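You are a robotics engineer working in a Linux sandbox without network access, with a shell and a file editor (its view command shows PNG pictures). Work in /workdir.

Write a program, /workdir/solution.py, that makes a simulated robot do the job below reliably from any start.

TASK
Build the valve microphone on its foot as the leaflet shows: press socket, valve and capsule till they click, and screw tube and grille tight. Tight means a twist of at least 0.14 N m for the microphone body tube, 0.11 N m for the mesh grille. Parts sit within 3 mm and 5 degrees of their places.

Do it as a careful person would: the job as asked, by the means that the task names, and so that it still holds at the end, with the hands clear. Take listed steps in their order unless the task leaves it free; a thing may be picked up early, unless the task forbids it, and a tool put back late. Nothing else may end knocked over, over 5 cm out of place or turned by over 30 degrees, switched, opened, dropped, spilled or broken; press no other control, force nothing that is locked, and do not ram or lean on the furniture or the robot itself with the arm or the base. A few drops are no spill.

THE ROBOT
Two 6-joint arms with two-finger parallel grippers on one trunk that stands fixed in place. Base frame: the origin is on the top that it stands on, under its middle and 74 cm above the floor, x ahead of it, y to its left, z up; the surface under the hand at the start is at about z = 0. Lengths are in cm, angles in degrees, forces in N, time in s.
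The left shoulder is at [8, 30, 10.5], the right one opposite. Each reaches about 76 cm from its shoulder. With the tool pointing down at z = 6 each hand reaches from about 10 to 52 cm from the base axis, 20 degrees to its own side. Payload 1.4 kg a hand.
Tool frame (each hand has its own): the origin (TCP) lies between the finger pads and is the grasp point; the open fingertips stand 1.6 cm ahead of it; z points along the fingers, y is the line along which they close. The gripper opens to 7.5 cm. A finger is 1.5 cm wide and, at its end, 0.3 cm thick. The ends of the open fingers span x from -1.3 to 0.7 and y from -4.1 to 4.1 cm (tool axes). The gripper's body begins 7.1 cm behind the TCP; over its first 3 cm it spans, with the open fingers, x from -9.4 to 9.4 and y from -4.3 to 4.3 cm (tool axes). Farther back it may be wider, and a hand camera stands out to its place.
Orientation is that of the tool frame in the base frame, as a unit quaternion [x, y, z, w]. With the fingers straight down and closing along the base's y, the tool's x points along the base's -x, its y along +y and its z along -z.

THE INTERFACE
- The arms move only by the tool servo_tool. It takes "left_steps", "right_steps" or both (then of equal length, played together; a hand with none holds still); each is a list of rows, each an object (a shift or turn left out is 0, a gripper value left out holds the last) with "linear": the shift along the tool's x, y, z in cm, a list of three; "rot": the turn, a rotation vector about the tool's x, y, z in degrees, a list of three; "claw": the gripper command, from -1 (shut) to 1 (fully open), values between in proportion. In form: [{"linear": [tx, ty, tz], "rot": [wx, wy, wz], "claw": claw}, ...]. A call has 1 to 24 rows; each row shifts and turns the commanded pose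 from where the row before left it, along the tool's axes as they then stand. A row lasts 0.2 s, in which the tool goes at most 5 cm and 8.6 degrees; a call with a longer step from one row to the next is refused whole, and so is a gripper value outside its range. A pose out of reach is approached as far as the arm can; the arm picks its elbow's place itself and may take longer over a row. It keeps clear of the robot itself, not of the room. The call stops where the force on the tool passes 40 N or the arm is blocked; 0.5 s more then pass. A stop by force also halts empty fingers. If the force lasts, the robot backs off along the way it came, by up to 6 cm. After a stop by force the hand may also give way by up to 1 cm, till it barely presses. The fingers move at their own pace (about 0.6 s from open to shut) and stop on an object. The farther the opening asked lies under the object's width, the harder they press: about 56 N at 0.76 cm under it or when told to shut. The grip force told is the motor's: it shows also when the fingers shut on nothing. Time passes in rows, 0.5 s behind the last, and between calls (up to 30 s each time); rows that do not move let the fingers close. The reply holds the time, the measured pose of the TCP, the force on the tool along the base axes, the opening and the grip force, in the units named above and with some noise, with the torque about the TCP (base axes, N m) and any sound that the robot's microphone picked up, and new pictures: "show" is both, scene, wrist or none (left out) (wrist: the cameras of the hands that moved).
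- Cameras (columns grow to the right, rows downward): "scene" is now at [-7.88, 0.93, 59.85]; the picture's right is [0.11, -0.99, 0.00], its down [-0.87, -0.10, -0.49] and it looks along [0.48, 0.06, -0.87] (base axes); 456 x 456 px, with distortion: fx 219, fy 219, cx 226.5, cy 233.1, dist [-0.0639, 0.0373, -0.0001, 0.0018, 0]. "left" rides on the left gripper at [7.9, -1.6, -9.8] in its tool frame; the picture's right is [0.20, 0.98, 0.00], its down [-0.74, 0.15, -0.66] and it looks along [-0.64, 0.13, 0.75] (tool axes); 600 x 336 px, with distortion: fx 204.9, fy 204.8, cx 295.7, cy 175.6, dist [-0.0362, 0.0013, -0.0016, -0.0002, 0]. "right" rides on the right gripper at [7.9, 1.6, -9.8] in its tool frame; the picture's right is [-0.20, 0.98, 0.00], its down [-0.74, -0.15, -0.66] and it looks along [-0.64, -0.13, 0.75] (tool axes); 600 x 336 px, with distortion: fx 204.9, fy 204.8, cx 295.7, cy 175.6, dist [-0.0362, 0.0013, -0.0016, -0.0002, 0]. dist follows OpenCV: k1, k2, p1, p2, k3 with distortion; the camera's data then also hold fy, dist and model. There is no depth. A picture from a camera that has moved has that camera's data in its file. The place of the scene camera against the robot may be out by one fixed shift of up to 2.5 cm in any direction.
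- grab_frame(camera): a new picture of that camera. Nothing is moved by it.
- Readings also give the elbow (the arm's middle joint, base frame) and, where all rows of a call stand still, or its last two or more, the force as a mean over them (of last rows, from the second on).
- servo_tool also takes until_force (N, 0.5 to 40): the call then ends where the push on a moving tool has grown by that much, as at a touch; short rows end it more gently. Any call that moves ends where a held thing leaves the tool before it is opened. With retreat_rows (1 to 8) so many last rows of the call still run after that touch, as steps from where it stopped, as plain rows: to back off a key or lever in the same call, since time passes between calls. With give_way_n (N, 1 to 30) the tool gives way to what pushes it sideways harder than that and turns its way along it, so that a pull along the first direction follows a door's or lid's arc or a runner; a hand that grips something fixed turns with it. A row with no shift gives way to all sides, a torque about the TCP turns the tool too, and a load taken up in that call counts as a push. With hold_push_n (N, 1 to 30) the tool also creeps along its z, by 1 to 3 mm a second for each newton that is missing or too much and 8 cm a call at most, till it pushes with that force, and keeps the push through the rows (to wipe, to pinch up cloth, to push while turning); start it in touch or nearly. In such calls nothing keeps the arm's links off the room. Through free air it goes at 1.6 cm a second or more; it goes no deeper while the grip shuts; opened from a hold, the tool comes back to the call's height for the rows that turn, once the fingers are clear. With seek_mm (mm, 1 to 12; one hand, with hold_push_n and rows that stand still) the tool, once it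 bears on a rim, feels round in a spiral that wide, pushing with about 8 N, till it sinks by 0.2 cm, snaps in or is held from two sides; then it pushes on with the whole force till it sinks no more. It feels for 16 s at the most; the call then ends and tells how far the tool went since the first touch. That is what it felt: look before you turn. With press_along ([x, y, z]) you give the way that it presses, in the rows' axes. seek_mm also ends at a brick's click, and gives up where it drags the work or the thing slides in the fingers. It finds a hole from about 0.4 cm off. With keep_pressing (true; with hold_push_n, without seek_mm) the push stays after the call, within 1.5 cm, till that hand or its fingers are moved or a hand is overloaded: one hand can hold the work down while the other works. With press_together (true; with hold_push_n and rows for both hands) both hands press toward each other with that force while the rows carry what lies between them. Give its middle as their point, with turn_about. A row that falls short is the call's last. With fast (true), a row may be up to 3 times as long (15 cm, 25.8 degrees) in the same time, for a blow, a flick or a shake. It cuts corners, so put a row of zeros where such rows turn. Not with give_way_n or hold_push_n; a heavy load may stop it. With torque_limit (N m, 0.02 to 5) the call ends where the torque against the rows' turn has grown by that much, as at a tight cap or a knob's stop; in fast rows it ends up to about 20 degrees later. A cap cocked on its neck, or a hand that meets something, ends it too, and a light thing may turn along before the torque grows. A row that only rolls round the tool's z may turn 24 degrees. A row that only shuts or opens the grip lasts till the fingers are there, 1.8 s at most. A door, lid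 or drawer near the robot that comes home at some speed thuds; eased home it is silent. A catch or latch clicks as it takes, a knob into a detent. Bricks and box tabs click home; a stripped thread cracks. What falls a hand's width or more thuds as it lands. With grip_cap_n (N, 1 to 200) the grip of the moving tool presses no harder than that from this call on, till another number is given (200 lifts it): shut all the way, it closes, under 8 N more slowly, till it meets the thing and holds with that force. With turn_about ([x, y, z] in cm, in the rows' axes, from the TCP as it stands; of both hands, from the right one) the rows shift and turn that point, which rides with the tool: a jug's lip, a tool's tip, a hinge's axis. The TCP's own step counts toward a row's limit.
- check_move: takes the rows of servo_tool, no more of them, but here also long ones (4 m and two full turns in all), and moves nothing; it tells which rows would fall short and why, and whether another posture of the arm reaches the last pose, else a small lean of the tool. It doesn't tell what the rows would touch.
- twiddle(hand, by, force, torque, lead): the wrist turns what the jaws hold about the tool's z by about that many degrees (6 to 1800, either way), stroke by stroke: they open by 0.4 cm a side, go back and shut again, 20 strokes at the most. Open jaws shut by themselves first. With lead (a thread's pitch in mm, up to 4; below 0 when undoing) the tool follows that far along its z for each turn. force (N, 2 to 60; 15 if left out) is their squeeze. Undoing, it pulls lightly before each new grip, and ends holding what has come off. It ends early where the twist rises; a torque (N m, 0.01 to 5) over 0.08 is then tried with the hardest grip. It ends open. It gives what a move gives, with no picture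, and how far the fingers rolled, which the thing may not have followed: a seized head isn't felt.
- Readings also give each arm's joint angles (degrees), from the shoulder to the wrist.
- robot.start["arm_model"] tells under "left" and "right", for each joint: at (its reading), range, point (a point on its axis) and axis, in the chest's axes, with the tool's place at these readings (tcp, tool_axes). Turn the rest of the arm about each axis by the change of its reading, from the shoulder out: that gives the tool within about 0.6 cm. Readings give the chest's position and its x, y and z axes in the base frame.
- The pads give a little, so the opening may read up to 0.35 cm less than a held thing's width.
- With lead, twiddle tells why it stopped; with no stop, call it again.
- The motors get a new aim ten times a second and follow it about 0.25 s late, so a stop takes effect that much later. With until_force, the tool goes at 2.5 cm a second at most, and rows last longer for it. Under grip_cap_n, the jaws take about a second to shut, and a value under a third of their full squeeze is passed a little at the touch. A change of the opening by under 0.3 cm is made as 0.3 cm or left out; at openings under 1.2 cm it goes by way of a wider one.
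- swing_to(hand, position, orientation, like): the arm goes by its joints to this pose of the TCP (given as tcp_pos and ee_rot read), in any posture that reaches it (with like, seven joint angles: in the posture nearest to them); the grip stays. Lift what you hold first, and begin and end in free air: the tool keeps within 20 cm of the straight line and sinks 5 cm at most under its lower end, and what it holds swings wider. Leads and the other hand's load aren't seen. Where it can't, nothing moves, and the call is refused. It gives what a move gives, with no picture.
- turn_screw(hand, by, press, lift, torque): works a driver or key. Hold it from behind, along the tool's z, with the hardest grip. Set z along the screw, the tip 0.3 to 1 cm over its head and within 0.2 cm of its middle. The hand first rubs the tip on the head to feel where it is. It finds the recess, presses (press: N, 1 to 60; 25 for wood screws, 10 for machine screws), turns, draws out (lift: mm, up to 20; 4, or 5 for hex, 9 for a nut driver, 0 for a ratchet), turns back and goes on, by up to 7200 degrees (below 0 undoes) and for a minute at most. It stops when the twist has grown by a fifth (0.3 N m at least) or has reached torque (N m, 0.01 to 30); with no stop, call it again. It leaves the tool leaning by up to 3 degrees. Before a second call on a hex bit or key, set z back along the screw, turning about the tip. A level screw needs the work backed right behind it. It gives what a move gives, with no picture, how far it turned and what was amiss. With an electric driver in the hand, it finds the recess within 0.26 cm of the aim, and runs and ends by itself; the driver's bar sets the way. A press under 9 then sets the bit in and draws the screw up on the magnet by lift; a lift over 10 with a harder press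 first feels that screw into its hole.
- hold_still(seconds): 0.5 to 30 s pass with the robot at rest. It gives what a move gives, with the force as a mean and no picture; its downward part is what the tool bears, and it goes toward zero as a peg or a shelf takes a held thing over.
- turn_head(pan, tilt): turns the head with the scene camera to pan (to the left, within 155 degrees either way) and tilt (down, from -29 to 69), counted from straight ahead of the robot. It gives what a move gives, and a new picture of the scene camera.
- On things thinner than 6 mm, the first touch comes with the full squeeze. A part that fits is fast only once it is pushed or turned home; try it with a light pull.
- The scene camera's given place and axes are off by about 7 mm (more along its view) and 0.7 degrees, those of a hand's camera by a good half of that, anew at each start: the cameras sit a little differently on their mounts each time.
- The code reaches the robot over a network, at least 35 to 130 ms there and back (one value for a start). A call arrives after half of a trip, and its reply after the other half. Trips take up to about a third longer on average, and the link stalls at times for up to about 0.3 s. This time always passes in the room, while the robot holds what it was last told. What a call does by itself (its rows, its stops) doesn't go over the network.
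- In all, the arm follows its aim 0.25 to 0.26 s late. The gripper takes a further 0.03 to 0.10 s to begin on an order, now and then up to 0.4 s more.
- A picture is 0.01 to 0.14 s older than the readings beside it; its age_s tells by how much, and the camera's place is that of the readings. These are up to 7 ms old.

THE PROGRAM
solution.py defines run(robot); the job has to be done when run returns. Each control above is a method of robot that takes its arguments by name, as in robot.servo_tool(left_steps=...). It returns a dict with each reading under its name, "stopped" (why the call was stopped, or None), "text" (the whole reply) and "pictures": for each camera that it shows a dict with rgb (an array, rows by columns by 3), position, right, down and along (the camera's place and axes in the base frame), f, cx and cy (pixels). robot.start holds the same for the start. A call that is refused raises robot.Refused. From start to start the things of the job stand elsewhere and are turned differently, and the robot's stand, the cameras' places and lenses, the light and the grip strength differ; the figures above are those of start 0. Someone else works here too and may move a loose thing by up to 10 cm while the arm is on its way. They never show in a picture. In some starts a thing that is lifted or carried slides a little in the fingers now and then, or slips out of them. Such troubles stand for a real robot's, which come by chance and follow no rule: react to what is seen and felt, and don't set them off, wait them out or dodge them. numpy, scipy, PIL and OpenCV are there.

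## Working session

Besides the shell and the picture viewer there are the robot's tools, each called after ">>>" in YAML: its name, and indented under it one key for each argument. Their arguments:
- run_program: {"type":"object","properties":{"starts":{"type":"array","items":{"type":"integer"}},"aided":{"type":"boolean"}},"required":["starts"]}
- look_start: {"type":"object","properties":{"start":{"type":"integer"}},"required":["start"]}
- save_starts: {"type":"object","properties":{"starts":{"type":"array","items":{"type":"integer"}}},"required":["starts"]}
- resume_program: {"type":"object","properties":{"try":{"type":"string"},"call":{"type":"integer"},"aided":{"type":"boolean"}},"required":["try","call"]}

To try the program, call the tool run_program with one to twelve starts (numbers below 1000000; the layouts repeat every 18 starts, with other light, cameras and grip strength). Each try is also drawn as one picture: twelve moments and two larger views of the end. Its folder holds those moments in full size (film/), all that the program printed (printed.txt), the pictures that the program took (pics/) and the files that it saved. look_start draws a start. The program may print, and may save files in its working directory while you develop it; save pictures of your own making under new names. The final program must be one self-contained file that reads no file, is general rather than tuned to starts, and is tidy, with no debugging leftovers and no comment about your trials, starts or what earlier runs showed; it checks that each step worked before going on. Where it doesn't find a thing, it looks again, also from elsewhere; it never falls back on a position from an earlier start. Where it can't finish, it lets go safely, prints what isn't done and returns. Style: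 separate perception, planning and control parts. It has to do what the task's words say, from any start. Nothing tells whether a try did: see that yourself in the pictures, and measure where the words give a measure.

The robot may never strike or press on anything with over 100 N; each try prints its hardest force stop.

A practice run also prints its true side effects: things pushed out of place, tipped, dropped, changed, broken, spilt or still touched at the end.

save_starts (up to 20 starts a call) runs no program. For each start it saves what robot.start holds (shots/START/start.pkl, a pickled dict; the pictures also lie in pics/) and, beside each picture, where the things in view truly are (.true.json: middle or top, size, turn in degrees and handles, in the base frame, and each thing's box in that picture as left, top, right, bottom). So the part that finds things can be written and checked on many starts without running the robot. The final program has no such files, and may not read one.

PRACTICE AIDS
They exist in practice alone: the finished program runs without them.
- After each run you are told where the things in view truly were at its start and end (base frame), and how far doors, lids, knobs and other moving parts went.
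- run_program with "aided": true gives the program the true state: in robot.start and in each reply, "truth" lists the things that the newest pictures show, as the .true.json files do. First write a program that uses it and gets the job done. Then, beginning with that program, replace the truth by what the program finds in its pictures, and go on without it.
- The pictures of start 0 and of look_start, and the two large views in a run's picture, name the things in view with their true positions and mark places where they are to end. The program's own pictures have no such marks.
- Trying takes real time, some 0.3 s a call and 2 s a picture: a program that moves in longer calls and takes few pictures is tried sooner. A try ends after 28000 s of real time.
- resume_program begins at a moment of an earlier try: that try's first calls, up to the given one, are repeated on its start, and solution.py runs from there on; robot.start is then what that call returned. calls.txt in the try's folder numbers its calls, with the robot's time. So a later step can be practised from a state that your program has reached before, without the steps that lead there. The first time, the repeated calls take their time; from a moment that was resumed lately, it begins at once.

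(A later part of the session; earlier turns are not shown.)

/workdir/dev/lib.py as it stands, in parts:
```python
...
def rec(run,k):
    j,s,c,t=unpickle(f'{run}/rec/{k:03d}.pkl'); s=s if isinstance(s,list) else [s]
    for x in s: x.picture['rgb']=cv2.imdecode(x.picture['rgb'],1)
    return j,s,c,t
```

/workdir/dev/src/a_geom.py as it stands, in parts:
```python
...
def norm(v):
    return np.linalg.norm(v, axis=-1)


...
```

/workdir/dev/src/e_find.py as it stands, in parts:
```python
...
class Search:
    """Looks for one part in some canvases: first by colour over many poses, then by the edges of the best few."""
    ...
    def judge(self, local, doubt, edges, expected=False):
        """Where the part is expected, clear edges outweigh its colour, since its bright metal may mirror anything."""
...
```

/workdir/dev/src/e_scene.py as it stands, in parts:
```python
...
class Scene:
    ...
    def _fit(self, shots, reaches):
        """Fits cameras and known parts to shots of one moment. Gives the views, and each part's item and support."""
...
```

```bash
cd /workdir/dev/src && cat g_hand.py c_view2.py c_view3.py; cat ../x_full.py ../x_drop.py ../zdev.py
```

```text
# ======================================================================================================
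# Control: the two hands
# ======================================================================================================

REST = {"linear": [0, 0, 0]}
STIFFNESS = np.array([80.0, 80, 80, 10, 10, 10])
SHOULDER = 1
MOST_ROWS = 23


class Trouble(Exception):
    """A step did not work out."""


class Stopped(Trouble):
    """The robot has ended a move early."""


class Body:
    """The robot, its latest reply, and how many parts it has heard click home and not come out again."""

    def __init__(self, robot):
        self.robot, self.reply, self.clicks = robot, robot.start, 0
        self.left, self.right = self.hands = [Hand(self, name) for name in ("left", "right")]
        self.left.other, self.right.other = self.right, self.left

    def call(self, control, **arguments):
        try:
            self.reply = getattr(self.robot, control)(**arguments)
        except self.robot.Refused as refusal:
            raise Trouble(f"the robot refused a call: {refusal}")
        heard = " ".join(line for line in self.reply["text"].splitlines() if line.startswith("heard"))
        self.clicks += heard.count("snap") + heard.count("click") - heard.count("pop")
        for hand in self.hands:
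            hand.read(self.reply)
        return self.reply

    def shoot(self, *hands):
        """Shots from the cameras of these hands, or else from the head's."""
        still = {hand.name + "_steps": [REST] for hand in hands or [self.left]}
        pictures = self.call("servo_tool", show="wrist" if hands else "scene", **still)["pictures"]
        return [Shot(hand, pictures[hand.name if hand else "scene"], self.hands) for hand in hands or [None]]


class Lag:
    """How far each joint stays behind its command: a sag, and friction against the way it last turned."""

    def __init__(self):
        self.values = np.column_stack([np.zeros(6), [0.4, 0.8, 0.75, 0.55, 0.55, 0.6]])
        self.covariance = np.tile(np.diag([0.3, 0.1]) ** 2, (6, 1, 1))

    def expected(self, ways):
        return self.values[:, 0] + ways * self.values[:, 1]

    def doubt(self, sag):
        self.covariance[:, 0, 0] += np.square(sag)

    def learn(self, ways, lags):
        """Takes in the lags of the joints that have turned; a way of 0 says that one has not."""
        rows = np.column_stack([np.abs(ways), ways])
        spread = np.einsum("jab,jb->ja", self.covariance, rows)
        gains = spread / ((spread * rows).sum(1, keepdims=True) + 0.16 ** 2)
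        self.values += gains * (lags - self.expected(ways)).clip(-1.2, 1.2)[:, None]
        self.values = self.values.clip([-2.2, 0.1], [2.2, 1.4])
        self.covariance -= gains[:, :, None] * spread[:, None, :]


class Hand:
    """Moves one arm. It keeps track of its command, of the joints' lag and of where they stand in their play."""

    def __init__(self, body, name):
        start = body.robot.start
        self.body, self.name, self.other = body, name, None
        self.arm, self.motors = (Arm(start["arm_model"][name], np.array(start["chest position"])) for _ in range(2))
        self.q, self.play, self.lag = None, np.zeros(6), Lag()
        self.read(start)
        self.command, self.adrift, self.watching = self.q, np.zeros(6, bool), False
        self.mount = inv(self.motors.forward(self.q)) @ camera_pose(start["pictures"][name])

    def read(self, reply):
        told = pose(reply[self.name + "_tcp_pos"], Rotation.from_quat(reply[self.name + "_ee_rot"]).as_matrix())
        angles = np.array(reply[self.name + "_joint angles"])[self.arm.real]
        tools, J = self.motors.jacobians(angles)
        weighted = J[0].T * [25, 25, 25, 0.5, 0.5, 0.5]
        q = angles + np.linalg.solve(weighted @ J[0] + np.eye(6), weighted @ difference(told, tools[0]))
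        if self.q is not None:
            self.play = np.clip(self.play + q - self.q, -BACKLASH, BACKLASH)
        self.q, self.width = q, reply[self.name + "_width"]
        self.squeeze, self.torque = reply[self.name + "_finger_force"], np.array(reply[self.name + "_torque"])

    @property
    def posture(self):
        return self.q - self.play

    @property
    def T(self):
        return self.arm.forward(self.posture)

    def servo(self, rows, **options):
        """Plays the rows and tells what cut them short, if anything did. The command is then left where the arm is."""
        reply = self.body.call("servo_tool", **{self.name + "_steps": rows}, **options)
        hitch = reply["stopped"] or ("kept from a pose" if "out of reach" in reply["text"] else None)
        if hitch:
            self.command, self.adrift = self.q + self.lag.expected(0), np.ones(6, bool)
        return hitch

    def send(self, aims):
        """Sends the command through these joint angles, in as many rows as that takes, and lets the arm settle."""
        way, tools = [self.command], self.motors.forward(np.vstack([self.command, aims]))
        for aim, step in zip(aims, map(difference, tools[1:], tools)):
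            way += list(np.linspace(way[-1], aim, int(max(norm(step[:3]) / 4.5, norm(step[3:]) / 7.5)) + 2)[1:])
        tools = self.motors.forward(np.array(way))
        steps = np.linalg.inv(tools[:-1]) @ tools[1:]
        rows = [{"linear": step[:3, 3].tolist(), "rot": rotvec(step[:3, :3]).tolist()} for step in steps]
        for first in range(0, len(rows), MOST_ROWS):
            hitch = self.servo(rows[first:first + MOST_ROWS] + [REST])
            if hitch:
                raise Stopped(f"the {self.name} arm was {hitch}")
            self.command = way[min(first + MOST_ROWS, len(rows))]

    def follow(self, postures, free=True):
        """Runs through the postures, each joint led by its lag and play.

        In free air the joints that turn show their lag, or after a stop where the command has been left.
        """
        aims, reached, ways, before = [self.command], self.posture, np.zeros(6), self.q
        for posture in postures:
            turning = np.abs(posture - reached) > 0.1
            ways, reached = np.where(turning, np.sign(posture - reached), ways), np.where(turning, posture, reached)
            aims.append(np.where(turning, posture + ways * BACKLASH + self.lag.expected(ways), aims[-1]))
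        self.send(aims[1:])
        self.lag.doubt(0.03 + min(0.006 * np.abs(self.q - before).sum(), 0.4))
        ways *= free * (np.abs(self.q - before) > 0.1)
        self.command = np.where(self.adrift & (ways != 0), self.q + self.lag.expected(ways), self.command)
        self.adrift &= ways == 0
        self.lag.learn(ways, self.command - self.q)

    def travel(self, way):
        """Goes along straight lines between postures, easing into and out of each."""
        for start, end in zip(way, way[1:]):
            tools = self.arm.forward(np.linspace(start, end, 9))
            turn = sum(norm(difference(b, a)[3:]) for a, b in zip(tools, tools[1:]))
            length = norm(np.diff(tools[:, :3, 3], axis=0)).sum()
            count = int(max(length / 2.4, turn / 4.8, np.abs(end - start).max() / 5)) + 4
            pace = np.cumsum(np.minimum(np.minimum(np.arange(count) + 1, count - np.arange(count)), 3))
            self.follow(start + (end - start) * pace[:, None] / pace[-1])

    def postures_for(self, targets):
        postures, reach = self.arm.inverse(targets, self.posture)
        if reach.min() < -0.5:
            raise Trouble(f"the {self.name} hand cannot reach")
        return postures

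    def glide(self, target, tolerance=0.15, tries=4, free=True):
        """Moves the tool straight to the target and corrects until its fingertips are within the tolerance."""
        for _ in range(tries):
            T = self.T
            twist = difference(target, T)
            if norm(twist[:3]) + 0.04 * norm(twist[3:]) < tolerance:
                break
            count = int(max(norm(twist[:3]) / 0.6, norm(twist[3:]) / 2.5)) + 1
            self.follow(self.postures_for([nudged(T, twist * (k + 1) / count) for k in range(count)]), free)

    def _rates(self, point):
        """How a point that rides with the tool moves, and the tool turns, for a degree of each joint."""
        tools, J = self.arm.jacobians(self.posture)
        return J[0, :3] + np.cross(np.radians(J[0, 3:].T), point - tools[0, :3, 3]).T, J[0, 3:]

    def drop_by(self, point, depth, free=True):
        """Lowers a point that rides with the tool by the shoulder alone, so that the other joints stay where they stick."""
        turn = -depth / self._rates(point)[0][2, SHOULDER]
        self.follow(self.posture + np.outer([0.5, 1], np.eye(6)[SHOULDER] * turn), free)

    def miss(self, point, goal):
        """How far the point would pass beside the goal, were it lowered by the shoulder alone."""
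        fall = self._rates(point)[0][:, SHOULDER]
        return (goal - point - fall * (goal - point)[2] / fall[2])[:2]

    def aim(self, held, goal, gap, tolerance):
        """Brings the underside of a held part the gap above the goal, on the way that drop_by takes to it.

        A joint that slips lands a little at random, so few are turned at a time, till the result is good.
        """
        for attempt in range(12):
            part = self.T @ held
            point, (moves, turns) = part[:3, 3], self._rates(part[:3, 3])
            miss, height = self.miss(point, goal), point[2] - goal[2]
            if norm(miss) < tolerance * (1 + attempt / 12) and gap / 2 < height < 2 * gap:
                return
            sideways = moves[:2] - np.outer(moves[:2, SHOULDER], moves[2] / moves[2, SHOULDER])
            tilts = turns[:2] - np.outer(turns[:2, SHOULDER], moves[2] / moves[2, SHOULDER])
            effect, wanted = np.vstack([sideways, 0.035 * tilts]), np.r_[miss, 0.035 * turn_between(part[:3, 2], Z)[:2]]
            options = []
            for joints in itertools.chain(*(itertools.combinations((0, 2, 3, 4, 5), count) for count in (1, 2))):
                steps = np.zeros(6)
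                steps[list(joints)] = np.linalg.lstsq(effect[:, joints], wanted, rcond=None)[0].clip(-3, 3)
                scatter = sum(((0.13 + BACKLASH[joint] / 3) * norm(sideways[:, joint])) ** 2 for joint in joints)
                options.append((norm(wanted - effect @ steps) ** 2 + scatter / 3, steps))
            steps = min(options, key=lambda option: option[0])[1] * (norm(miss) >= tolerance)
            rise = gap - height - moves[2] @ steps
            steps[SHOULDER] = rise / moves[2, SHOULDER] * (abs(rise) > gap / 3)
            run_up = (np.abs(steps) < 0.35) * np.sign(steps) * 0.45 * np.where(moves[2] * steps > 0, 1, -1)
            run_up[SHOULDER] = 0
            self.follow(self.posture + np.array([steps + run_up] * 2 + [steps] * 2))

    def lean(self, target, force, point):
        """Holds the tool at the target while it presses with the force at the point, by winding up its joints."""
        posture = self.postures_for(target)[0]
        moves, _ = self._rates(point)
        torques = np.degrees(moves).T @ force / 100
        ways = np.tanh(np.degrees(torques / STIFFNESS) + posture - self.posture)
        aim = posture + self.play + self.lag.expected(ways) + np.degrees(torques / STIFFNESS)
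        count = int(np.abs(aim - self.command).max() / 2) + 2
        self.send(np.linspace(self.command, aim, count + 1)[1:])

    def relax(self, push=0):
        """Takes the strain out of the joints, all but a downward push, and again if the arm springs back."""
        for _ in range(3):
            T = self.T
            self.lean(T, -push * Z, T[:3, 3])
            if norm(difference(self.T, T)[:3]) < 0.3:
                return

    def set_opening(self, width):
        """A soft part that gives may end the call before the fingers are there; it is then repeated."""
        for _ in range(3):
            if not self.servo([{"claw": float(np.clip(2 * width / FULL_OPENING - 1, -1, 1))}, REST], grip_cap_n=200):
                return

    def wait(self):
        self.servo([REST] * 5)

    def shut(self, force):
        self.servo([{"claw": -1}] + [REST] * 3, grip_cap_n=force)
        self.lag.doubt(np.array([0, 0.2, 0.2, 0.5, 0.4, 0.2]))
# ======================================================================================================
# Perception: telling the parts from the ground by colour
# ======================================================================================================

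FELT_COLOUR = np.array([65, 78, 106])

# Each paint is a mix of shades, in a picture balanced on the felt. A shade holds its share, its three tones and their
# standard deviations, all in hundredths.
PAINTS = {
    "felt": [(90, -44, -6, 0, 7, 2, 17), (10, -34, -6, -35, 12, 3, 30)],
    "wood": [(89, 46, 5, 57, 6, 2, 17), (8, 31, 2, 80, 8, 2, 12), (3, 42, 2, 10, 16, 3, 31)],
    "iron": [(86, 5, -3, -34, 5, 2, 24), (14, -14, -6, -75, 12, 2, 41)],
    "steel": [(57, 5, -3, 25, 7, 2, 41), (36, -34, -7, -41, 16, 2, 27), (7, 31, 1, -3, 9, 2, 25)],
    "can": [(70, 1, -2, 26, 7, 2, 36), (18, -22, -11, -44, 15, 5, 25), (12, 7, -29, -58, 15, 7, 22)],
    "brass": [(31, 79, 17, -9, 13, 4, 40), (29, 109, 26, -45, 10, 4, 47), (26, 131, 35, -54, 13, 4, 31),
              (15, 38, 6, -12, 21, 5, 56)],
    "satin": [(47, 68, 14, 19, 7, 2, 27), (20, 51, 7, -11, 12, 4, 25), (16, 17, 5, -54, 18, 4, 23),
              (12, 37, 10, 78, 14, 4, 23), (6, 126, 23, -102, 21, 9, 27)],
    "red": [(59, 51, -49, -65, 16, 7, 22), (41, 86, -64, -76, 12, 5, 22)],
    "band": [(60, 63, -5, -10, 13, 8, 30), (40, 48, -15, -76, 26, 11, 30)],
    "white": [(89, 13, 1, 57, 7, 2, 26), (11, -5, -2, -9, 9, 2, 23)],
    "black": [(74, -1, -4, -63, 17, 3, 29), (26, 65, 8, -58, 25, 6, 29)],
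    "glass": [(78, 2, -1, -8, 8, 2, 23), (22, -14, -3, -18, 9, 2, 21)],
    "mirror": [(75, 1, -5, 0, 14, 4, 29), (25, -37, -6, -31, 13, 2, 19)],
    "orange": [(78, 140, 6, 10, 8, 3, 20), (22, 119, 1, -12, 15, 3, 27)],
    "any": [(100, 30, 0, 0, 70, 25, 80)],
}


def tones_of(colours):
    """How warm, how green and how light the colours are."""
    red, green, blue = np.moveaxis(np.log((colours + 10) / 90), -1, 0)
    return np.array([red - blue, green - (red + blue) / 2, (red + green + blue) / 3], np.float32)


def likelihood(paints, tones):
    total = 0
    for shade in np.array([shade for paint in paints for shade in PAINTS[paint]], np.float32) / 100:
        squares = sum(((tone - mean) / sigma) ** 2 for tone, mean, sigma in zip(tones, shade[1:4], shade[4:]))
        total = total + shade[0] / shade[4:].prod() * np.exp(-0.5 * np.minimum(squares, 60))
    return total / len(paints)


Weights = collections.namedtuple("Weights", "evidence most seen whole")


class Canvas:
    """A view whose camera is settled, and what each of its pixels should show: felt, wood, a known thing or anything."""

    def __init__(self, view, scene):
        self.view, self.layers = copy.copy(view), {}
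        self.view.guess = Guess(view.T)
        pixels = np.stack(np.meshgrid(np.arange(0, view.size[0], 2.0), np.arange(0, view.size[1], 2.0)), -1)
< truncated lines 289-291 >
... 150)
        ground = view.eye + self.rays * reach[:, None]
        robot = np.any([blocker.hides(ground, view.eye) for blocker in view.blockers], axis=0)
        self.open = ~ndimage.binary_dilation(robot.reshape(shape))
        on_board = apply(back, ground)
        plain = ~np.any([thing.hides(on_board, apply(back, view.eye), 1.3) for thing in (LEAFLET, BESIDE_BOARD)], axis=0)
        plain &= scene.on_table(ground) & (reach < 150)
        beyond = (np.abs(on_board) - FELT_HALF)[:, :2].max(1)
        grounds = {"felt": beyond < 0.4, "wood": beyond > -0.4, "steel": LETTERING.distance(on_board) < 0}
        self.grounds = {paint: (where & plain).reshape(shape) for paint, where in grounds.items()}
        colours = view.smooth[::2, ::2][self.grounds["felt"] & self.open]
        self.gain = np.ones(3)
        if len(colours) > 150 and np.percentile(blueness(colours), 80) > 0:
            hue = blueness(colours)
            self.gain = FELT_COLOUR / np.median(colours[hue > np.percentile(hue, 80) - 0.13], axis=0)

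    def add(self, name, item):
        """Puts in a thing whose place is known."""
        back, solid, eye = np.linalg.inv(item.T), item.solid, self.view.eye
        near = np.flatnonzero(norm(np.cross(self.rays, item.middle - eye)) < np.hypot(solid.radius, solid.length / 2))
        depth = np.full(len(self.rays), np.inf)
        depth[near] = solid.cast(np.tile(apply(back, eye), (len(near), 1)), self.rays[near] @ back[:3, :3].T)[0]
        self.layers[name] = Item(solid, Guess(item.guess.T), item.squash), depth.reshape(self.open.shape)

    def blockers(self, name):
        return self.view.blockers + [item for other, (item, _) in self.layers.items() if other != name]

    def evidence(self, name, points, paints):
        """For points of the named part: how much better the paints explain their colours than what else would show
        there, how much that could be at the most, and whether they are in sight."""
        view = self.view
        pixels = view.project(points)
        seen = (view.depth(points) > 1) & ((pixels > 1) & (pixels < view.size - 3)).all(-1)
        column, row = np.rint(pixels[seen] / 2).astype(int).T
        colours = view.smooth[tuple(np.rint(pixels[seen]).astype(int).T[::-1])]
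        tones, glare = tones_of(colours * self.gain), np.median(colours, axis=1) > 235
        visible, distances = self.open[row, column] & ~glare, norm(points[seen] - view.eye)
        alike = np.zeros(len(row), bool)
        behind = [([paint], where[row, column]) for paint, where in self.grounds.items()]
        for other, (item, depth) in self.layers.items():
            if other != name:
                visible &= distances < depth[row, column]
                behind.append((item.solid.colours, depth[row, column] < np.inf))
                alike |= behind[-1][1]
        ground, known = np.zeros(len(row)), np.zeros(len(row), bool)
        for shown, here in behind:
            if here.any():
                ground[here] += likelihood(shown, tones[:, here])
                known |= here
        anything = likelihood(["any"], tones)
        odds = np.log((likelihood(paints, tones) + 0.04 * anything) / (ground + np.where(known, 0.2, 1) * anything))
        most = np.select([alike, known], [0.8, 3], 0.6)
        found = np.zeros((3, len(points)))
        found[:, seen] = np.array([odds.clip(np.where(alike, -0.8, -3), most), most, np.ones(len(row))]) * visible
        return found

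    def weigh(self, name, poses, spacing):
        """For each pose of the named part, the Weights summed over its face. A near view counts for more."""
        solid = SOLIDS[name].closed()
        points, normals, runs, areas = solid.skin(spacing)
        placed = carried(poses, points)
        facing = (unit(self.view.eye - placed) * (normals @ poses[:, :3, :3].transpose(0, 2, 1))).sum(-1)
        sums = np.zeros((4, len(poses)))
        for paint in solid.colours:
            which, point = np.nonzero((facing > 0.15) & np.array([own == paint for own in solid.paints])[runs])
            weights = facing[which, point] * areas[point]
            sums += [np.bincount(which, weights * values, len(poses))
                     for values in (*self.evidence(name, placed[which, point], [paint]), 1)]
        return sums * np.minimum(30 / norm(poses[:, :3, 3] - self.view.eye), 2) ** 2
# ======================================================================================================
# Perception: which way round the valve is
# ======================================================================================================

VALVE_MIDDLE = 2.65
VALVE_REVERSED = pose(2 * VALVE_MIDDLE * Z, rot(180 * X))

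# What speaks for the mirrored dome and against the dull base: in any view, and the more the end faces the camera.
# The columns are the end's warmth, its light and its dark shades, and the grain of each tone along and across the axis.
DOME_SIGNS = np.array([[1.1, 3.7, 2.2, 2.5, 1.7, 5.5, 2.5, 2.3, -1.1],
                       [-16.4, 6.6, 4.9, 0.4, 0.2, -0.3, 0.5, 0.2, -0.0]])


def end_looks(view, T):
    """The looks of the valve's two ends against those of its body, and how far the top end faces the camera."""
    axis, middle = T[:3, 2], apply(T, Z * VALVE_MIDDLE)
    side, grid = unit(np.cross(axis, middle - view.eye)), np.mgrid[-0.7:0.71:0.14, -0.7:0.71:0.14][..., None]
    disc, patches, looks = np.hypot(*grid[..., 0]) < 0.72, [], []
    for centre in middle + np.outer([0, 2, -2], axis):
        patches.append(tones_of(view.colours(view.project(
            centre + grid[0] * np.cross(side, unit(centre - view.eye)) + grid[1] * side))))
    for patch in patches[1:]:
        warm, _, light = patch[:, disc] - np.median(patches[0][:, disc], axis=1)[:, None]
        grain = np.sqrt(np.square(np.gradient(patch, axis=(1, 2)))[..., disc].mean(-1))
        looks.append(np.r_[warm.mean(), np.percentile(light, [85, 10]), np.log(grain + [0.004, 0.002, 0.005]).ravel()])
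    return looks[0], looks[1], axis @ unit(view.eye - middle)


def dome_odds(canvas, T):
    """By one near and free view, the log odds that the valve is the way round that the pose says."""
    view, core = canvas.view, apply(T, np.outer([0.2, 1.3, 2.6, 4, 5], Z))
    if (norm(core[2] - view.eye) > 36 or not view.shows(core, 6).all()
            or any(blocker.hides(core, view.eye).any() for blocker in canvas.blockers("valve"))):
        return 0
    top, bottom, facing = end_looks(view, T)
    odds = DOME_SIGNS[0] @ (top - bottom) + facing * DOME_SIGNS[1] @ (top + bottom)
    return np.clip(odds / 2, -3, 3) * (abs(facing) < 0.93)
class DJob(Job):
    """logs every step with the truth beside the estimate"""
    tb=None; pics=0
    def say(s,*a):
        open('steps.txt','a').write('%4d %6.1f '%(len(s.body.robot.log)-1+s.body.robot.__dict__.get('base',0),s.body.reply['time'])+' '.join(str(x) for x in a)+'\n')
    def true(s,name):
        for l in s.body.robot.log[::-1]:
            for t in l[2].get('truth',[]):
                if TRUE_NAMES.get(t['name'])==name: return t
    def err(s,p):
        t=s.true(p.name)
        if s.tb is None:
            b=[t for l in s.body.robot.log for t in l[2].get('truth',[]) if 'board' in t['name']]
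            if b: s.tb=true_board(b)
        if t is None or not p.known: return ''
        return 'err %s tilt %.0f/%s'%(p.middle-apply(s.scene.board@inv(s.tb),t['centre']),angle_between(p.T[:3,2],Z),t['tilt'])
    def advance(s,p,tr):
        checkpoint(s.body.robot,p.name,s); t=time.process_time()
        try: Job.advance(s,p,tr)
        except Trouble as e: s.say('TROUBLE',p.name,e); raise
def _wrap(name,after=None):
    f=getattr(Job,name)
    def g(s,*a,**k):
        t=time.process_time(); p=next((x if isinstance(x,Part) else x.part for x in a if isinstance(x,(Part,Hold))),None); h=next((x for x in a if isinstance(x,Hold)),None)
        s.say('>',name,p.name if p else '',*([h.hand.name,'score %.1f'%h.score,'pitch %.0f'%np.degrees(np.arctan2(-h.grasp[0,2],-h.grasp[2,2])),'open',h.opening] if h and name=='close_in' else []))
        o=f(s,*a,**k); s.say('<',name,o if o is not None else '',*([s.err(p),'on foot',np.array(s.scene.on_foot(p)) if s.scene.foot.known and p.known else ''] if p else []),'cpu %.0f'%(time.process_time()-t)); return o
    setattr(DJob,name,g)
for n in 'survey find inspect watch close_in take carry lay_down line_up insert let_go press_home screw'.split(): _wrap(n)
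def _bear(s,p,off,d,F):
    o=Job.bear_down(s,p,off,d,F); s.say('  bear %.2f %.0fN'%(d,F),np.array(s.scene.on_foot(p)),extra_text(s.body.reply)); return o
DJob.bear_down=_bear
def _twist(s,h,*a):
    n=len(s.body.robot.log); o=Job.twist(s,h,*a); s.say('  twist',o,' '.join('%.0f'%(100*l[2][h.name+'_torque'][2]) for l in s.body.robot.log[n:]),'w',h.width); return o
DJob.twist=_twist
_slook,_scheck,_judge=Scene.look,Scene._check,Search.judge
NOTE=[]
def _j(s,local,doubt,edges,expected=False):
    f=_judge(s,local,doubt,edges,expected)
    if doubt is None: NOTE.append('%s%s %.2f/%.2f'%(s.part.name[:3],'*' if s.part.held else '',f.colour,f.edges) if f.share>=.3 else '')
    return f
Search.judge=_j
def _look(sc,shots,closely=None):
    shot=shots[0]; NOTE.clear(); t=time.process_time(); was={p:p.middle for p in sc.parts.values() if p.known}; j=JOB[0]
    record(j,shots,closely); ch=_slook(sc,shots,closely); p=next((p for p in sc.parts.values() if p.held),None) or closely or next((sc.parts[n] for n in FITS if not sc.parts[n].done),sc.foot)
    j.say('  look',j.pics,''.join(x.hand.name[0] if x.hand else 's' for x in shots),'|'.join(n for n in NOTE if n).replace('0.','.'),p.name[:3],j.err(p),*['sense %.1f'%p.sense]*(p.name=='valve'),'%.0fs'%(time.process_time()-t),*['CHANGED %s %s %s'%(c.name,c.middle-was[c] if c.known else 'lost',j.err(c)) for c in ch])
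    c=ch[0] if ch else p; draw(sc.canvases,'%d %s'%(j.pics,c.name),was[c] if c in was and not c.known else c.middle if c.known else sc.board[:3,3],max(5,c.solid.length*.8),j.pics); j.pics+=1
    return ch
Scene.look=_look
JOB=[None]
def record(j,shots,closely):
    os.makedirs('rec',exist_ok=True); c,j.scene.canvases,r=j.scene.canvases,[],j.body.reply; j.body.reply={k:v for k,v in r.items() if k!='pictures'}
    s=[copy.copy(x) for x in shots]
    for x in s: x.picture=dict(x.picture,rgb=cv2.imencode('.png',x.picture['rgb'])[1])
    _P(open(f'rec/{j.pics:03d}.pkl','wb')).dump((j,s,closely,{n:j.true(n) for n in SOLIDS})); j.scene.canvases,j.body.reply=c,r
def dev_main(r):
    if RESUME: j=restore(r,RESUME); j.body.reply=r.start
    else: j=DJob(r)
    JOB[0]=j
    try:
        if not RESUME: j.survey(); j.say(*['\n      %s %s'%(p.name,j.err(p) if p.known else 'LOST') for p in j.scene.parts.values()])
        j.build()
    except Trouble as e: print('STOPPED',e)
    j.finish(); print('done',[n for n in FITS if j.scene.parts[n].done][-1:],'calls',len(r.log),'time',j.body.reply['time'],'cpu %.0f'%time.process_time())
# practice only: lets each part fall once while it is carried
DROP={'armed':None,'done':set(),'rng':None}
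_carry=DJob.carry
def _c(s,p,goal):
    if DROP['rng'] is None: DROP['rng']=np.random.default_rng(int(abs(s.body.robot.start['left_tcp_pos'][0]*1e4+s.scene.board[0,3]*1e5)))
    if p.name not in DROP['done'] and (goal is None or DROP['rng'].uniform()<.3): DROP['armed']=p
    try: return _carry(s,p,goal)
    finally: DROP['armed']=None
DJob.carry=_c
_travel=Hand.travel
def _t(h,way):
    p=DROP['armed']
    if not p or p.bearer is not h: return _travel(h,way)
    u=DROP['rng'].uniform(.1,1)*(len(way)-1); k=int(u); stop=way[k]+(u-k)*(way[k+1]-way[k])
    _travel(h,list(way[:k+1])+[stop]); DROP['done'].add(p.name); JOB[0].say('DROP',p.name,p.middle,'axis',p.T[:3,2])
    h.servo([{'claw':1},REST],grip_cap_n=200)
    if p.fit.grip: h.shut(p.fit.grip)
    else: h.set_opening(p.fit.width-SOFT_SQUEEZE)
    raise Stopped('dropped')
Hand.travel=_t
import pickle, time, traceback
class Logged:
    def __init__(s,robot): s.r=robot; s.start=robot.start; s.Refused=robot.Refused; s.log=[('start',{},robot.start)]
    def __getattr__(s,n):
        def f(**k):
            o=getattr(s.r,n)(**k); s.log.append((n,k,{a:b for a,b in o.items() if a!='pictures'})); return o
        return f
def run(robot):
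    np.set_printoptions(precision=2,suppress=True,linewidth=200)
    r=Logged(robot)
    try: dev_main(r)
    except Exception as e:
        open('trace.txt','w').write(traceback.format_exc()); print('EXC',repr(e),[(f.name,f.lineno) for f in traceback.extract_tb(e.__traceback__)[-3:]])
    finally: pickle.dump(r.log,open('log.pkl','wb'))
import io, json, os
class _P(pickle.Pickler):
    def persistent_id(s,o):
        if isinstance(o,Logged): return ('robot',)
        if isinstance(o,type) and globals().get(o.__name__) is o: return ('g',o.__name__)
        if isinstance(o,Solid):
            for k,v in SOLIDS.items():
                if v is o: return ('solid',k)
        if isinstance(o,Convex):
            for k,v in globals().items():
                if v is o: return ('g',k)
def checkpoint(r,tag,state):
    n=len(r.log)-1+getattr(r,'__dict__').get('base',0)
    c,state.scene.canvases=state.scene.canvases,[]; _P(open(f'ck_{n}.pkl','wb')).dump(state); state.scene.canvases=c; open('ck.txt','a').write(f'{tag} {n}\n')
def restore(r,path):
    class U(pickle.Unpickler):
        def persistent_load(s,p): return r if p[0]=='robot' else SOLIDS[p[1]] if p[0]=='solid' else globals()[p[1]]
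    r.base=int(path.split('ck_')[1][:-4]); return U(open(path,'rb')).load()
def extra_text(reply):
    return ' / '.join(l for l in reply['text'].split('\n') if not l.startswith(('left','right','time','chest','head')))
def draw(canvases,name,centre,r,index):
    os.makedirs('d',exist_ok=True); cv2.imwrite(f'd/{index:03d}.jpg',np.hstack([draw1(c,name,centre,r) for c in canvases]))
def draw1(canvas,name,centre,r,n=400):
    view=canvas.view; items=[i for i,_ in canvas.layers.values()]; u=view.project(centre); rr=r*view.focal[0]/max(view.depth(centre),3); k=n/2/rr; M=np.array([[k,0,n/2-k*u[0]],[0,k,n/2-k*u[1]]])
    im=cv2.warpAffine((255*(view.rgb[...,::-1]/255.)**.75).astype(np.uint8),M,(n,n),flags=cv2.INTER_CUBIC)
    for it in items:
        s=search_edges(view,it,view.blockers+items,1)
        if s:
            for w in s.pixels@M[:,:2].T+M[:,2]:
                if w.min()>=0 and w.max()<n-1: im[int(round(w[1])),int(round(w[0]))]=(0,255,0)
    im=im[::-1,::-1].copy() if view.size[0]==600 else im
    cv2.putText(im,name,(2,12),0,.45,(0,255,255),1); return im
TRUE_NAMES={'microphone foot':'foot','output transformer':'transformer','valve socket':'socket','glass valve':'valve','microphone body tube':'tube','microphone capsule':'capsule','mesh grille':'grille','foam pop shield':'foam'}
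def true_board(truth):
    b=[t for t in truth if 'board' in t['name']][0]
    return pose(np.array(b['centre'])*[1,1,0],rot([0,0,b['yaw']+90]))
RESUME=None
```

```bash
cd /workdir/dev && cat rp.py rp2.py lib.py fin.py; ls ../runs | tail -30; sed -n 1,40p ../runs/035_start106/steps.txt | cut -c1-170
```

```text
# replay recorded looks:  rp.py RUN part k k k
from lib import *
def tmid(j,t): return apply(j.scene.board@inv(j.tb),t['centre'])
def errs(j,p,t):
    t=t[p.name]
    return 'lost' if not p.known else 'err %s tilt %.0f/%s'%(p.middle-tmid(j,t),angle_between(p.T[:3,2],Z),t['tilt'])
if __name__=='__main__':
  for k in map(int,sys.argv[3:]):
    j,s,c,t=rec(sys.argv[1],k); p=j.scene.parts[sys.argv[2]]; b=errs(j,p,t); t0=time.time()
    ch=j.scene.look(s,c); 
    if not p.known: j.scene.seek(j.scene.canvases)
    print(k,'before',b,'after',errs(j,p,t),'edges %.2f'%p.edges,[x.name for x in ch],'%.1fs'%(time.time()-t0))
# list all fits in a replayed look: rp2.py RUN part k
from rp import *
import lib
j,s,c,t=rec(sys.argv[1],int(sys.argv[3])); name=sys.argv[2]
_f=Search.fit; _j=Search.judge
def show(S,f,tag):
    if S.part.name==name:
        T=S.frame@f.local
        print(tag,'score %.2f col %.2f edg %.2f share %.2f'%f[:4],'err',apply(T,S.half)-tmid(j,t[name]),'axis',T[:3,2])
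def fit(S,*a,**k):
    f=_f(S,*a,**k); show(S,f,'fit '); return f
def judge(S,l,d,*a,**k):
    f=_j(S,l,d,*a,**k)
    if d is None: show(S,f,'here')
    return f
Search.fit=fit; Search.judge=judge
j.scene.look(s,c); print(c and c.name,t[name])
import pickle,glob,sys,json,time,os
D='/workdir/dev/src/'
for f in sorted(glob.glob(D+'*.py')):
    if os.path.basename(f)<os.environ.get('UPTO','z'): exec(compile(open(f).read(),f,'exec'))
np.set_printoptions(precision=2,suppress=True,linewidth=200)
def grid(ims,cols):
    H=max(i.shape[0] for i in ims);W=max(i.shape[1] for i in ims); M=np.zeros(((len(ims)+cols-1)//cols*H,cols*W,3),np.uint8)
    for k,i in enumerate(ims): M[k//cols*H:k//cols*H+i.shape[0],k%cols*W:k%cols*W+i.shape[1]]=i
    return M
def crop(v,c,r,pts=(),n=300,label='',gamma=.75):
    u=v.project(np.array(c,float)); r=r*v.focal[0]/max(v.depth(np.array(c,float)),3); k=n/2/r; M=np.array([[k,0,n/2-k*u[0]],[0,k,n/2-k*u[1]]])
    im=cv2.warpAffine((255*(v.rgb[...,::-1]/255.)**gamma).astype(np.uint8),M,(n,n),flags=cv2.INTER_CUBIC)
    for P,col in zip(pts,[(0,255,0),(0,0,255),(255,255,0),(255,0,255)]*5):
        for w in v.project(P)@M[:,:2].T+M[:,2]:
            if np.abs(w).max()<1e4: cv2.circle(im,(int(round(w[0])),int(round(w[1]))),1,col,-1)
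    im=im[::-1,::-1].copy() if v.size[0]==600 else im
    cv2.putText(im,label,(2,12),0,.42,(0,255,255),1); return im
def cam_pose(p): return pose(p['position'],nearest_rotation(np.column_stack([p['right'],p['down'],p['along']])))
def read_pose(o,h): return pose(o[h+'_tcp_pos'],Rotation.from_quat(o[h+'_ee_rot']).as_matrix())
NAMES={'microphone foot':'foot','output transformer':'transformer','valve socket':'socket','glass valve':'valve','microphone body tube':'tube','microphone capsule':'capsule','mesh grille':'grille','foam pop shield':'foam'}
exec(open('/workdir/dev/seed.py').read())
class Stub:
    Refused=Exception
    def __init__(s,start): s.start=start
def load_survey(d):
    log=pickle.load(open(d+'/log.pkl','rb')); j=Job(Stub(log[0][2])); H={h.name:h for h in j.hands}; shots=[]
    for n,p,st in pickle.load(open(d+'/shots.pkl','rb')):
        s=Shot(H.get(n),p,j.hands); s.stances={H[k]:v for k,v in st.items()}; shots.append(s)
    j.scene.find_board([s for s in shots if s.hand is None][0]); j.scene.calibrate(shots)
    return j,shots,log
def cached(): return {int(os.path.basename(f)[:-4]):pickle.load(open(f,'rb')) for f in sorted(glob.glob('/workdir/dev/cache/*.pkl'))}
class DJob(Job): pass
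def unpickle(path):
    class U(pickle.Unpickler):
        def persistent_load(s,p): return None if p[0]=='robot' else SOLIDS[p[1]] if p[0]=='solid' else globals()[p[1]]
    return U(open(path if path[0]=='/' else glob.glob('/workdir/runs/'+path)[0],'rb')).load()
def rec(run,k):
    j,s,c,t=unpickle(f'{run}/rec/{k:03d}.pkl'); s=s if isinstance(s,list) else [s]
    for x in s: x.picture['rgb']=cv2.imdecode(x.picture['rgb'],1)
    return j,s,c,t
import pickle,glob,sys,numpy as np
np.set_printoptions(precision=2,suppress=True,linewidth=220)
for f in sorted(glob.glob('/workdir/runs/%s/log.pkl'%sys.argv[1])):
    L=pickle.load(open(f,'rb')); last={}
    for n,k,r in L:
        for t in r.get('truth',[]): last[t['name']]=t
    if 'microphone foot' not in last: continue
    c=np.array(last['microphone foot']['centre']); o=f.split('/')[-2]+' '
    for n in 'transformer socket valve tube capsule grille shield'.split():
        t=[t for k,t in last.items() if k.endswith(n)][0]; p=np.array(t['centre'])
        o+='%s %.1f/%.1f/%s '%(n[:3],np.hypot(*(p-c)[:2]),p[2],t['tilt'])
    print(o)
031_start61
031_start62
031_start63
031_start64
031_start69
032_start54
032_start58
032_start59
032_start61
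032_start62
032_start65
032_start66
032_start69
033_start58
034_start73
034_start74
034_start75
034_start78
034_start81
034_start82
034_start85
034_start86
034_start88
034_start89
035_start101
035_start103
035_start106
035_start94
035_start95
035_start98
   0    0.0 > survey 
  26   73.9 < survey  cpu 19
  26   73.9 
      foot err [ 0.05  0.03 -0.07] tilt 0/0 
      transformer err [ 0.05  0.03 -0.  ] tilt 0/0 
      socket err [ 0.04  0.04 -0.02] tilt 0/0 
      valve err [ 0.3   0.11 -0.12] tilt 90/90 
      tube err [ 0.05 -0.03 -0.02] tilt 90/90 
      capsule err [0.02 0.   0.02] tilt 0/0 
      grille err [-0.01  0.02  0.03] tilt 2/0 
      foam err [ 0.04  0.   -0.07] tilt 0/0
  26   73.9 > take transformer
  26   73.9 > close_in transformer left score -0.4 pitch 8 open 4.5600000000000005
  29   96.9   look 0 l foo .71/.54|tub .88/.62|tra .83/.61|val .63/.35 tra err [ 0.04  0.02 -0.  ] tilt 0/0 1s
  30   98.4   look 1 l foo .72/.54|tub .92/.60|tra .81/.61|val .64/.38 tra err [ 0.04  0.02 -0.01] tilt 0/0 0s
  33  102.5   look 2 l foo .77/.48|tub .85/.63|tra .77/.62|val .71/.39 tra err [ 0.05  0.02 -0.01] tilt 0/0 0s
  35  105.0   look 3 l foo .79/.50|tra .74/.60|val .70/.38 tra err [ 0.07  0.02 -0.02] tilt 0/0 0s
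  35  105.0 < close_in  err [ 0.07  0.02 -0.02] tilt 0/0 on foot [17.93 -0.08  0.43] cpu 2
  38  110.2   look 4 l foo .75/.53|tub .62/.26|tra* .72/.62|val .67/.36 tra err [ 0.07  0.04 -0.04] tilt 0/1 0s
  38  110.2 < take  err [ 0.07  0.04 -0.04] tilt 0/1 on foot [17.9   2.21  0.38] cpu 2
  38  110.2 > carry transformer
  40  115.5 DROP transformer [30.37  3.11  8.17] axis [-0.01  0.01  1.  ]
  42  121.1 TROUBLE transformer dropped
  44  123.6 > find transformer
  48  136.1   look 5 l foo .92/.55|tub .56/.26|val .78/.39 tra  1s
  48  136.1 < find  err [-1.15 -1.47 -1.  ] tilt 6/0 on foot [0.07 3.11 5.98] cpu 3
  48  136.1 > press_home transformer
  48  136.1 > close_in transformer left score -0.4 pitch -0 open 1.0
  52  147.2   look 6 l foo .88/.48|foa .90/.80|cap .86/.69|tra -.24/.23 tra err [ 0.78 -0.94 -1.57] tilt 11/0 1s CHANGED transformer [ 1.93  0.53 -0.57] err [ 0.78 -0.94 
  52  147.2 TROUBLE transformer the transformer is not where it was
  52  147.2 > take transformer
  52  147.2 > close_in transformer right score -0.4 pitch 16 open 4.5600000000000005
  60  170.7   look 7 r foo .74/.53|tub .76/.60|gri .74/.61|tra .14/.14|val .76/.39 tra err [ 2.24 -0.05 -2.27] tilt 8/0 1s CHANGED transformer [ 1.46  0.89 -0.7 ] err [ 2
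  60  170.7 TROUBLE transformer the transformer is not where it was
  60  170.7 > take transformer
  60  170.7 > close_in transformer right score -0.3 pitch 8 open 4.5600000000000005
  63  177.0   look 8 r foo .75/.55|tub .81/.56|soc .94/.68|tra -.30/.09|val .81/.44 tra err [ 1.01  0.89 -1.57] tilt 12/0 1s CHANGED transformer [-1.23  0.94  0.71] err [
  63  177.0 TROUBLE transformer the transformer is not where it was
  63  177.0 > take transformer
  63  177.0 > close_in transformer left score -0.5 pitch 8 open 4.5600000000000005
```

```bash
cd /workdir/dev && export OMP_NUM_THREADS=1; python rp.py 035_start106 transformer 5 6 7 8 9 10 11 12 34 ; grep -n "look 5[0-9]\|look 6[0-8]" ../runs/035_start106/steps.txt | cut -c1-150 | head -12; python rp.py 035_start106 socket 51 52 53 54 56 58 60 62
```

```text
5 before lost after err [-1.15 -1.47 -1.  ] tilt 6/0 edges 0.00 [] 1.2s
6 before err [-1.15 -1.47 -1.  ] tilt 6/0 after err [0.01 0.06 0.07] tilt 1/0 edges 0.63 ['transformer'] 0.8s
7 before err [ 0.78 -0.94 -1.57] tilt 11/0 after err [0.04 0.   0.02] tilt 1/0 edges 0.60 ['transformer'] 1.2s
8 before err [ 2.24 -0.05 -2.27] tilt 8/0 after err [ 0.63  0.3  -0.07] tilt 145/0 edges 0.63 ['transformer'] 1.1s
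9 before err [ 1.01  0.89 -1.57] tilt 12/0 after err [-0.66 -1.01 -1.15] tilt 3/0 edges 0.00 ['transformer'] 0.7s
10 before lost after lost edges 0.41 [] 0.3s
11 before lost after err [-1.12 -1.41 -0.95] tilt 7/0 edges 0.00 [] 0.3s
12 before lost after err [-0.88 -1.64 -1.09] tilt 6/0 edges 0.00 [] 0.5s
34 before lost after err [ 0.41  0.21 -0.35] tilt 2/72 edges 0.00 [] 0.5s
111: 221  666.0   look 50 l foo .90/.64|val .85/.37 soc  0s
114: 224  675.1   look 51 l soc .70/.43 soc err [ 0.13 -0.2  -0.24] tilt 178/47 0s
118: 229  693.6   look 52 r foo .81/.41|soc .33/.34 soc err [-0.15  0.11  0.34] tilt 84/47 1s CHANGED socket [-0.28  0.31  0.58] err [-0.15  0.11  0.3
122: 235  717.6   look 53 l foo .86/.62|soc .75/.31|cap .86/.66|val .96/.39 soc err [0.21 0.1  0.1 ] tilt 107/47 1s CHANGED socket [ 0.37 -0.01 -0.24]
126: 238  728.8   look 54 l soc 1.00/.38 soc err [ 0.3  -0.08 -0.32] tilt 108/47 0s
130: 244  751.3   look 55 r soc 1.00/.35 soc err [ 0.33 -0.1  -0.32] tilt 108/47 0s
134: 249  771.7   look 56 l soc 1.00/.41 soc err [ 0.69 -0.26 -0.76] tilt 117/47 1s
138: 252  782.2   look 57 l soc .64/.33|val .76/.37 soc err [ 0.53  0.23 -1.32] tilt 122/47 1s
142: 255  795.0   look 58 l foo .89/.57|tub .95/.64|gri .78/.59|soc .49/.32 soc err [ 0.17  0.26 -0.21] tilt 168/47 1s CHANGED socket [-0.36  0.03  1.
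146: 258  806.0   look 59 l foo .93/.63|soc .86/.52 soc err [ 0.25  0.11 -0.5 ] tilt 167/47 0s
150: 262  820.1   look 60 l soc .96/.52 soc err [ 0.26 -0.01 -0.67] tilt 166/47 0s
154: 266  832.8   look 61 l foo .83/.58|tub .52/.56|soc .80/.49 soc err [ 0.37 -0.   -0.62] tilt 155/47 1s
51 before err [-0.04  0.08 -0.16] tilt 179/47 after err [ 0.13 -0.2  -0.24] tilt 178/47 edges 0.43 [] 0.5s
52 before err [ 0.13 -0.2  -0.24] tilt 178/47 after err [-0.15  0.11  0.34] tilt 84/47 edges 0.37 ['socket'] 1.3s
53 before err [-0.15  0.11  0.34] tilt 84/47 after err [0.21 0.1  0.1 ] tilt 107/47 edges 0.44 ['socket'] 1.0s
54 before err [0.21 0.1  0.1 ] tilt 107/47 after err [ 0.3  -0.08 -0.32] tilt 108/47 edges 0.38 [] 0.8s
56 before err [ 0.33 -0.1  -0.32] tilt 108/47 after err [ 0.69 -0.26 -0.76] tilt 117/47 edges 0.52 [] 0.8s
58 before err [ 0.53  0.23 -1.32] tilt 122/47 after err [ 0.17  0.26 -0.21] tilt 168/47 edges 0.47 ['socket'] 1.0s
60 before err [ 0.25  0.11 -0.5 ] tilt 167/47 after err [ 0.26 -0.01 -0.67] tilt 166/47 edges 0.52 [] 0.5s
62 before err [ 0.37 -0.   -0.62] tilt 155/47 after err [ 0.34  0.18 -0.69] tilt 178/47 edges 0.44 [] 0.8s
```

```bash
cd /workdir/dev && export OMP_NUM_THREADS=1; cat > st1.py <<'E'
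# judge of the top built part in recorded looks
from lib import *
for run in sys.argv[1:]:
    out=[]
    for f in sorted(glob.glob('/workdir/runs/%s/rec/*.pkl'%run)):
        k=int(f[-7:-4]); j,s,c,t=rec(run,k); sc=j.scene
        if sc.parts['tube'].done: break
        done=[p for p in sc.parts.values() if p.done]
        if not done or not sc.foot.known: continue
        views,items,support=sc._fit(s,(8,4,2,2))
        o=''
        for part in done[-2:]:
            large=any(part.solid.radius*v.focal[0]>6.5*norm(part.middle-v.eye) for v in views)
            h=Search(sc,part,sc.canvases).judge(items[part].guess.T,None,support[part],True)
            if large and h.share>.3: o+=part.name[0]+('R' if h.refuted else '+' if h.likely else '?')
        if o: out.append('%d:%s'%(k,o))
    print(run,' '.join(out),flush=True)
E
(python st1.py 035_start98 034_start73 034_start74 034_start75 > /tmp/s1.txt &  python st1.py 034_start81 034_start82 034_start85 034_start88 > /tmp/s2.txt; wait); cat /tmp/s1.txt /tmp/s2.txt; grep -n "DROP" ../runs/035_start98/steps.txt; grep -n -A3 "DROP tube" ../runs/035_start98/steps.txt | cut -c1-120
```

```text
035_start98 21:t+ 22:t+ 23:t+ 24:t+ 25:t+ 26:t+ 27:t+ 28:t+ 29:t+ 30:s+ 44:s+ 50:t+ 58:s+ 59:t+s+ 60:t+s+ 61:t?s+ 62:t+s+ 63:s+v+ 69:s?v? 75:sRvR 76:sRvR 77:sRvR 78:sR 79:sR 80:sR 81:sR 83:sR 84:sR 85:sRvR 86:sRvR 92:vR 93:vR 95:sRvR 96:sRvR 97:sRvR 98:sR 99:sR 108:vR
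034_start73 14:t+ 15:t+ 16:t+ 17:s+ 22:s+ 23:t+s+ 24:s+ 30:s+ 31:s+ 32:s+ 33:s+ 34:s+v+ 35:s+v+ 36:s+v+ 37:s+v+ 38:s+ 39:s+v+ 40:s+v+ 41:s+v+ 42:s+v+ 43:s+v+ 44:s+v+ 45:s+v+ 46:s+v+ 47:s+v+ 48:s+v+ 49:s+v+ 50:s+v+ 51:s+ 52:s+
034_start74 14:t+ 15:t+ 16:t+ 17:t+ 18:s+ 32:t+s+ 33:t?s+ 34:t+s+ 35:t+s+ 36:s+v+ 37:v+ 38:v+ 42:s+v+ 43:s+v+ 44:s+v+ 45:s+ 50:v+ 51:v+
034_start75 15:t+ 16:t+ 17:t+ 18:t+ 19:t+s+ 25:s+ 26:s+ 27:s+ 29:s+ 30:s+ 31:s+ 32:s+ 33:s+ 34:t+s+ 35:t+s+ 36:s+v+ 37:s+v+ 38:s+v+ 39:s+v+ 40:s+ 41:s+v+ 50:s+v+ 51:s+v+ 52:s+v+ 53:s+ 54:s+ 58:v+ 59:v+
034_start81 14:t+ 15:t+ 16:t+ 17:s+ 18:s+ 19:s+ 20:s+ 22:s+ 23:s+ 24:s+ 25:s+ 26:s+ 27:s+ 28:s+ 29:s+ 30:s+ 31:s+ 32:s+ 33:s+ 34:s+ 35:s+ 38:s+ 39:s+ 40:s+ 50:t?s+ 51:t+s+ 52:t+s+ 53:t+s+ 54:t+s+ 55:s+v? 61:s+v+ 62:s+v+ 63:s+v? 64:s+ 65:s+ 70:v+ 71:v+
034_start82 19:s+ 27:t+s+ 28:t+s+ 29:t+s+ 30:s+v+ 31:s+v+ 32:s+v+ 33:s+v+ 34:s+v+ 35:s+v+ 36:s+v+ 37:s+v+ 38:s+v+ 39:s+ 40:s+
034_start85 9:t+ 10:t+ 11:t+ 12:t+ 13:t+ 14:t+ 15:t+ 16:t+ 17:t+ 18:t+s+ 32:t+s+ 33:t+s+ 34:t+s+ 35:s+v+ 41:s+v? 42:s+v+ 43:s+v+ 44:s+ 45:s+ 49:v+ 50:v+
034_start88 10:t+ 11:t+ 12:t+ 13:t+ 14:t+ 18:s+ 19:s+ 20:s+ 21:s+ 22:s+ 23:s+ 24:t+s+ 25:t+s+ 26:t+s+ 27:s+v+ 29:s+ 30:s+ 34:s+v+ 35:s+ 36:s+v+ 37:v+ 38:v+ 39:s+v+ 40:s+v+ 41:s+v+ 42:s+v+ 43:s+v+ 44:s+v+ 45:s+
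22:  36  101.7 DROP transformer [34.14 23.15  6.43] axis [-0.05  0.02  1.  ]
61:  91  206.0 DROP socket [32.79 26.13  8.72] axis [-0.04 -0.01  1.  ]
125: 180  385.1 DROP valve [31.9  15.59 12.43] axis [ 0.14 -0.01  0.99]
190: 297  602.1 DROP tube [32.71 12.5  20.89] axis [0.09 0.02 1.  ]
327: 841 1441.0 DROP capsule [31.17  3.56 18.39] axis [-0.1   0.13  0.99]
412:1022 1767.6 DROP grille [37.51 -4.08 16.19] axis [-0.05  0.02  1.  ]
485:1347 2267.7 DROP foam [21.84  5.41 15.75] axis [-0.32 -0.05  0.95]
190: 297  602.1 DROP tube [32.71 12.5  20.89] axis [0.09 0.02 1.  ]
191- 299  605.0 TROUBLE tube dropped
192- 301  607.3 > find tube
193- 304  617.1   look 69 r foo .89/.50|cap .76/.54 tub  0s
```

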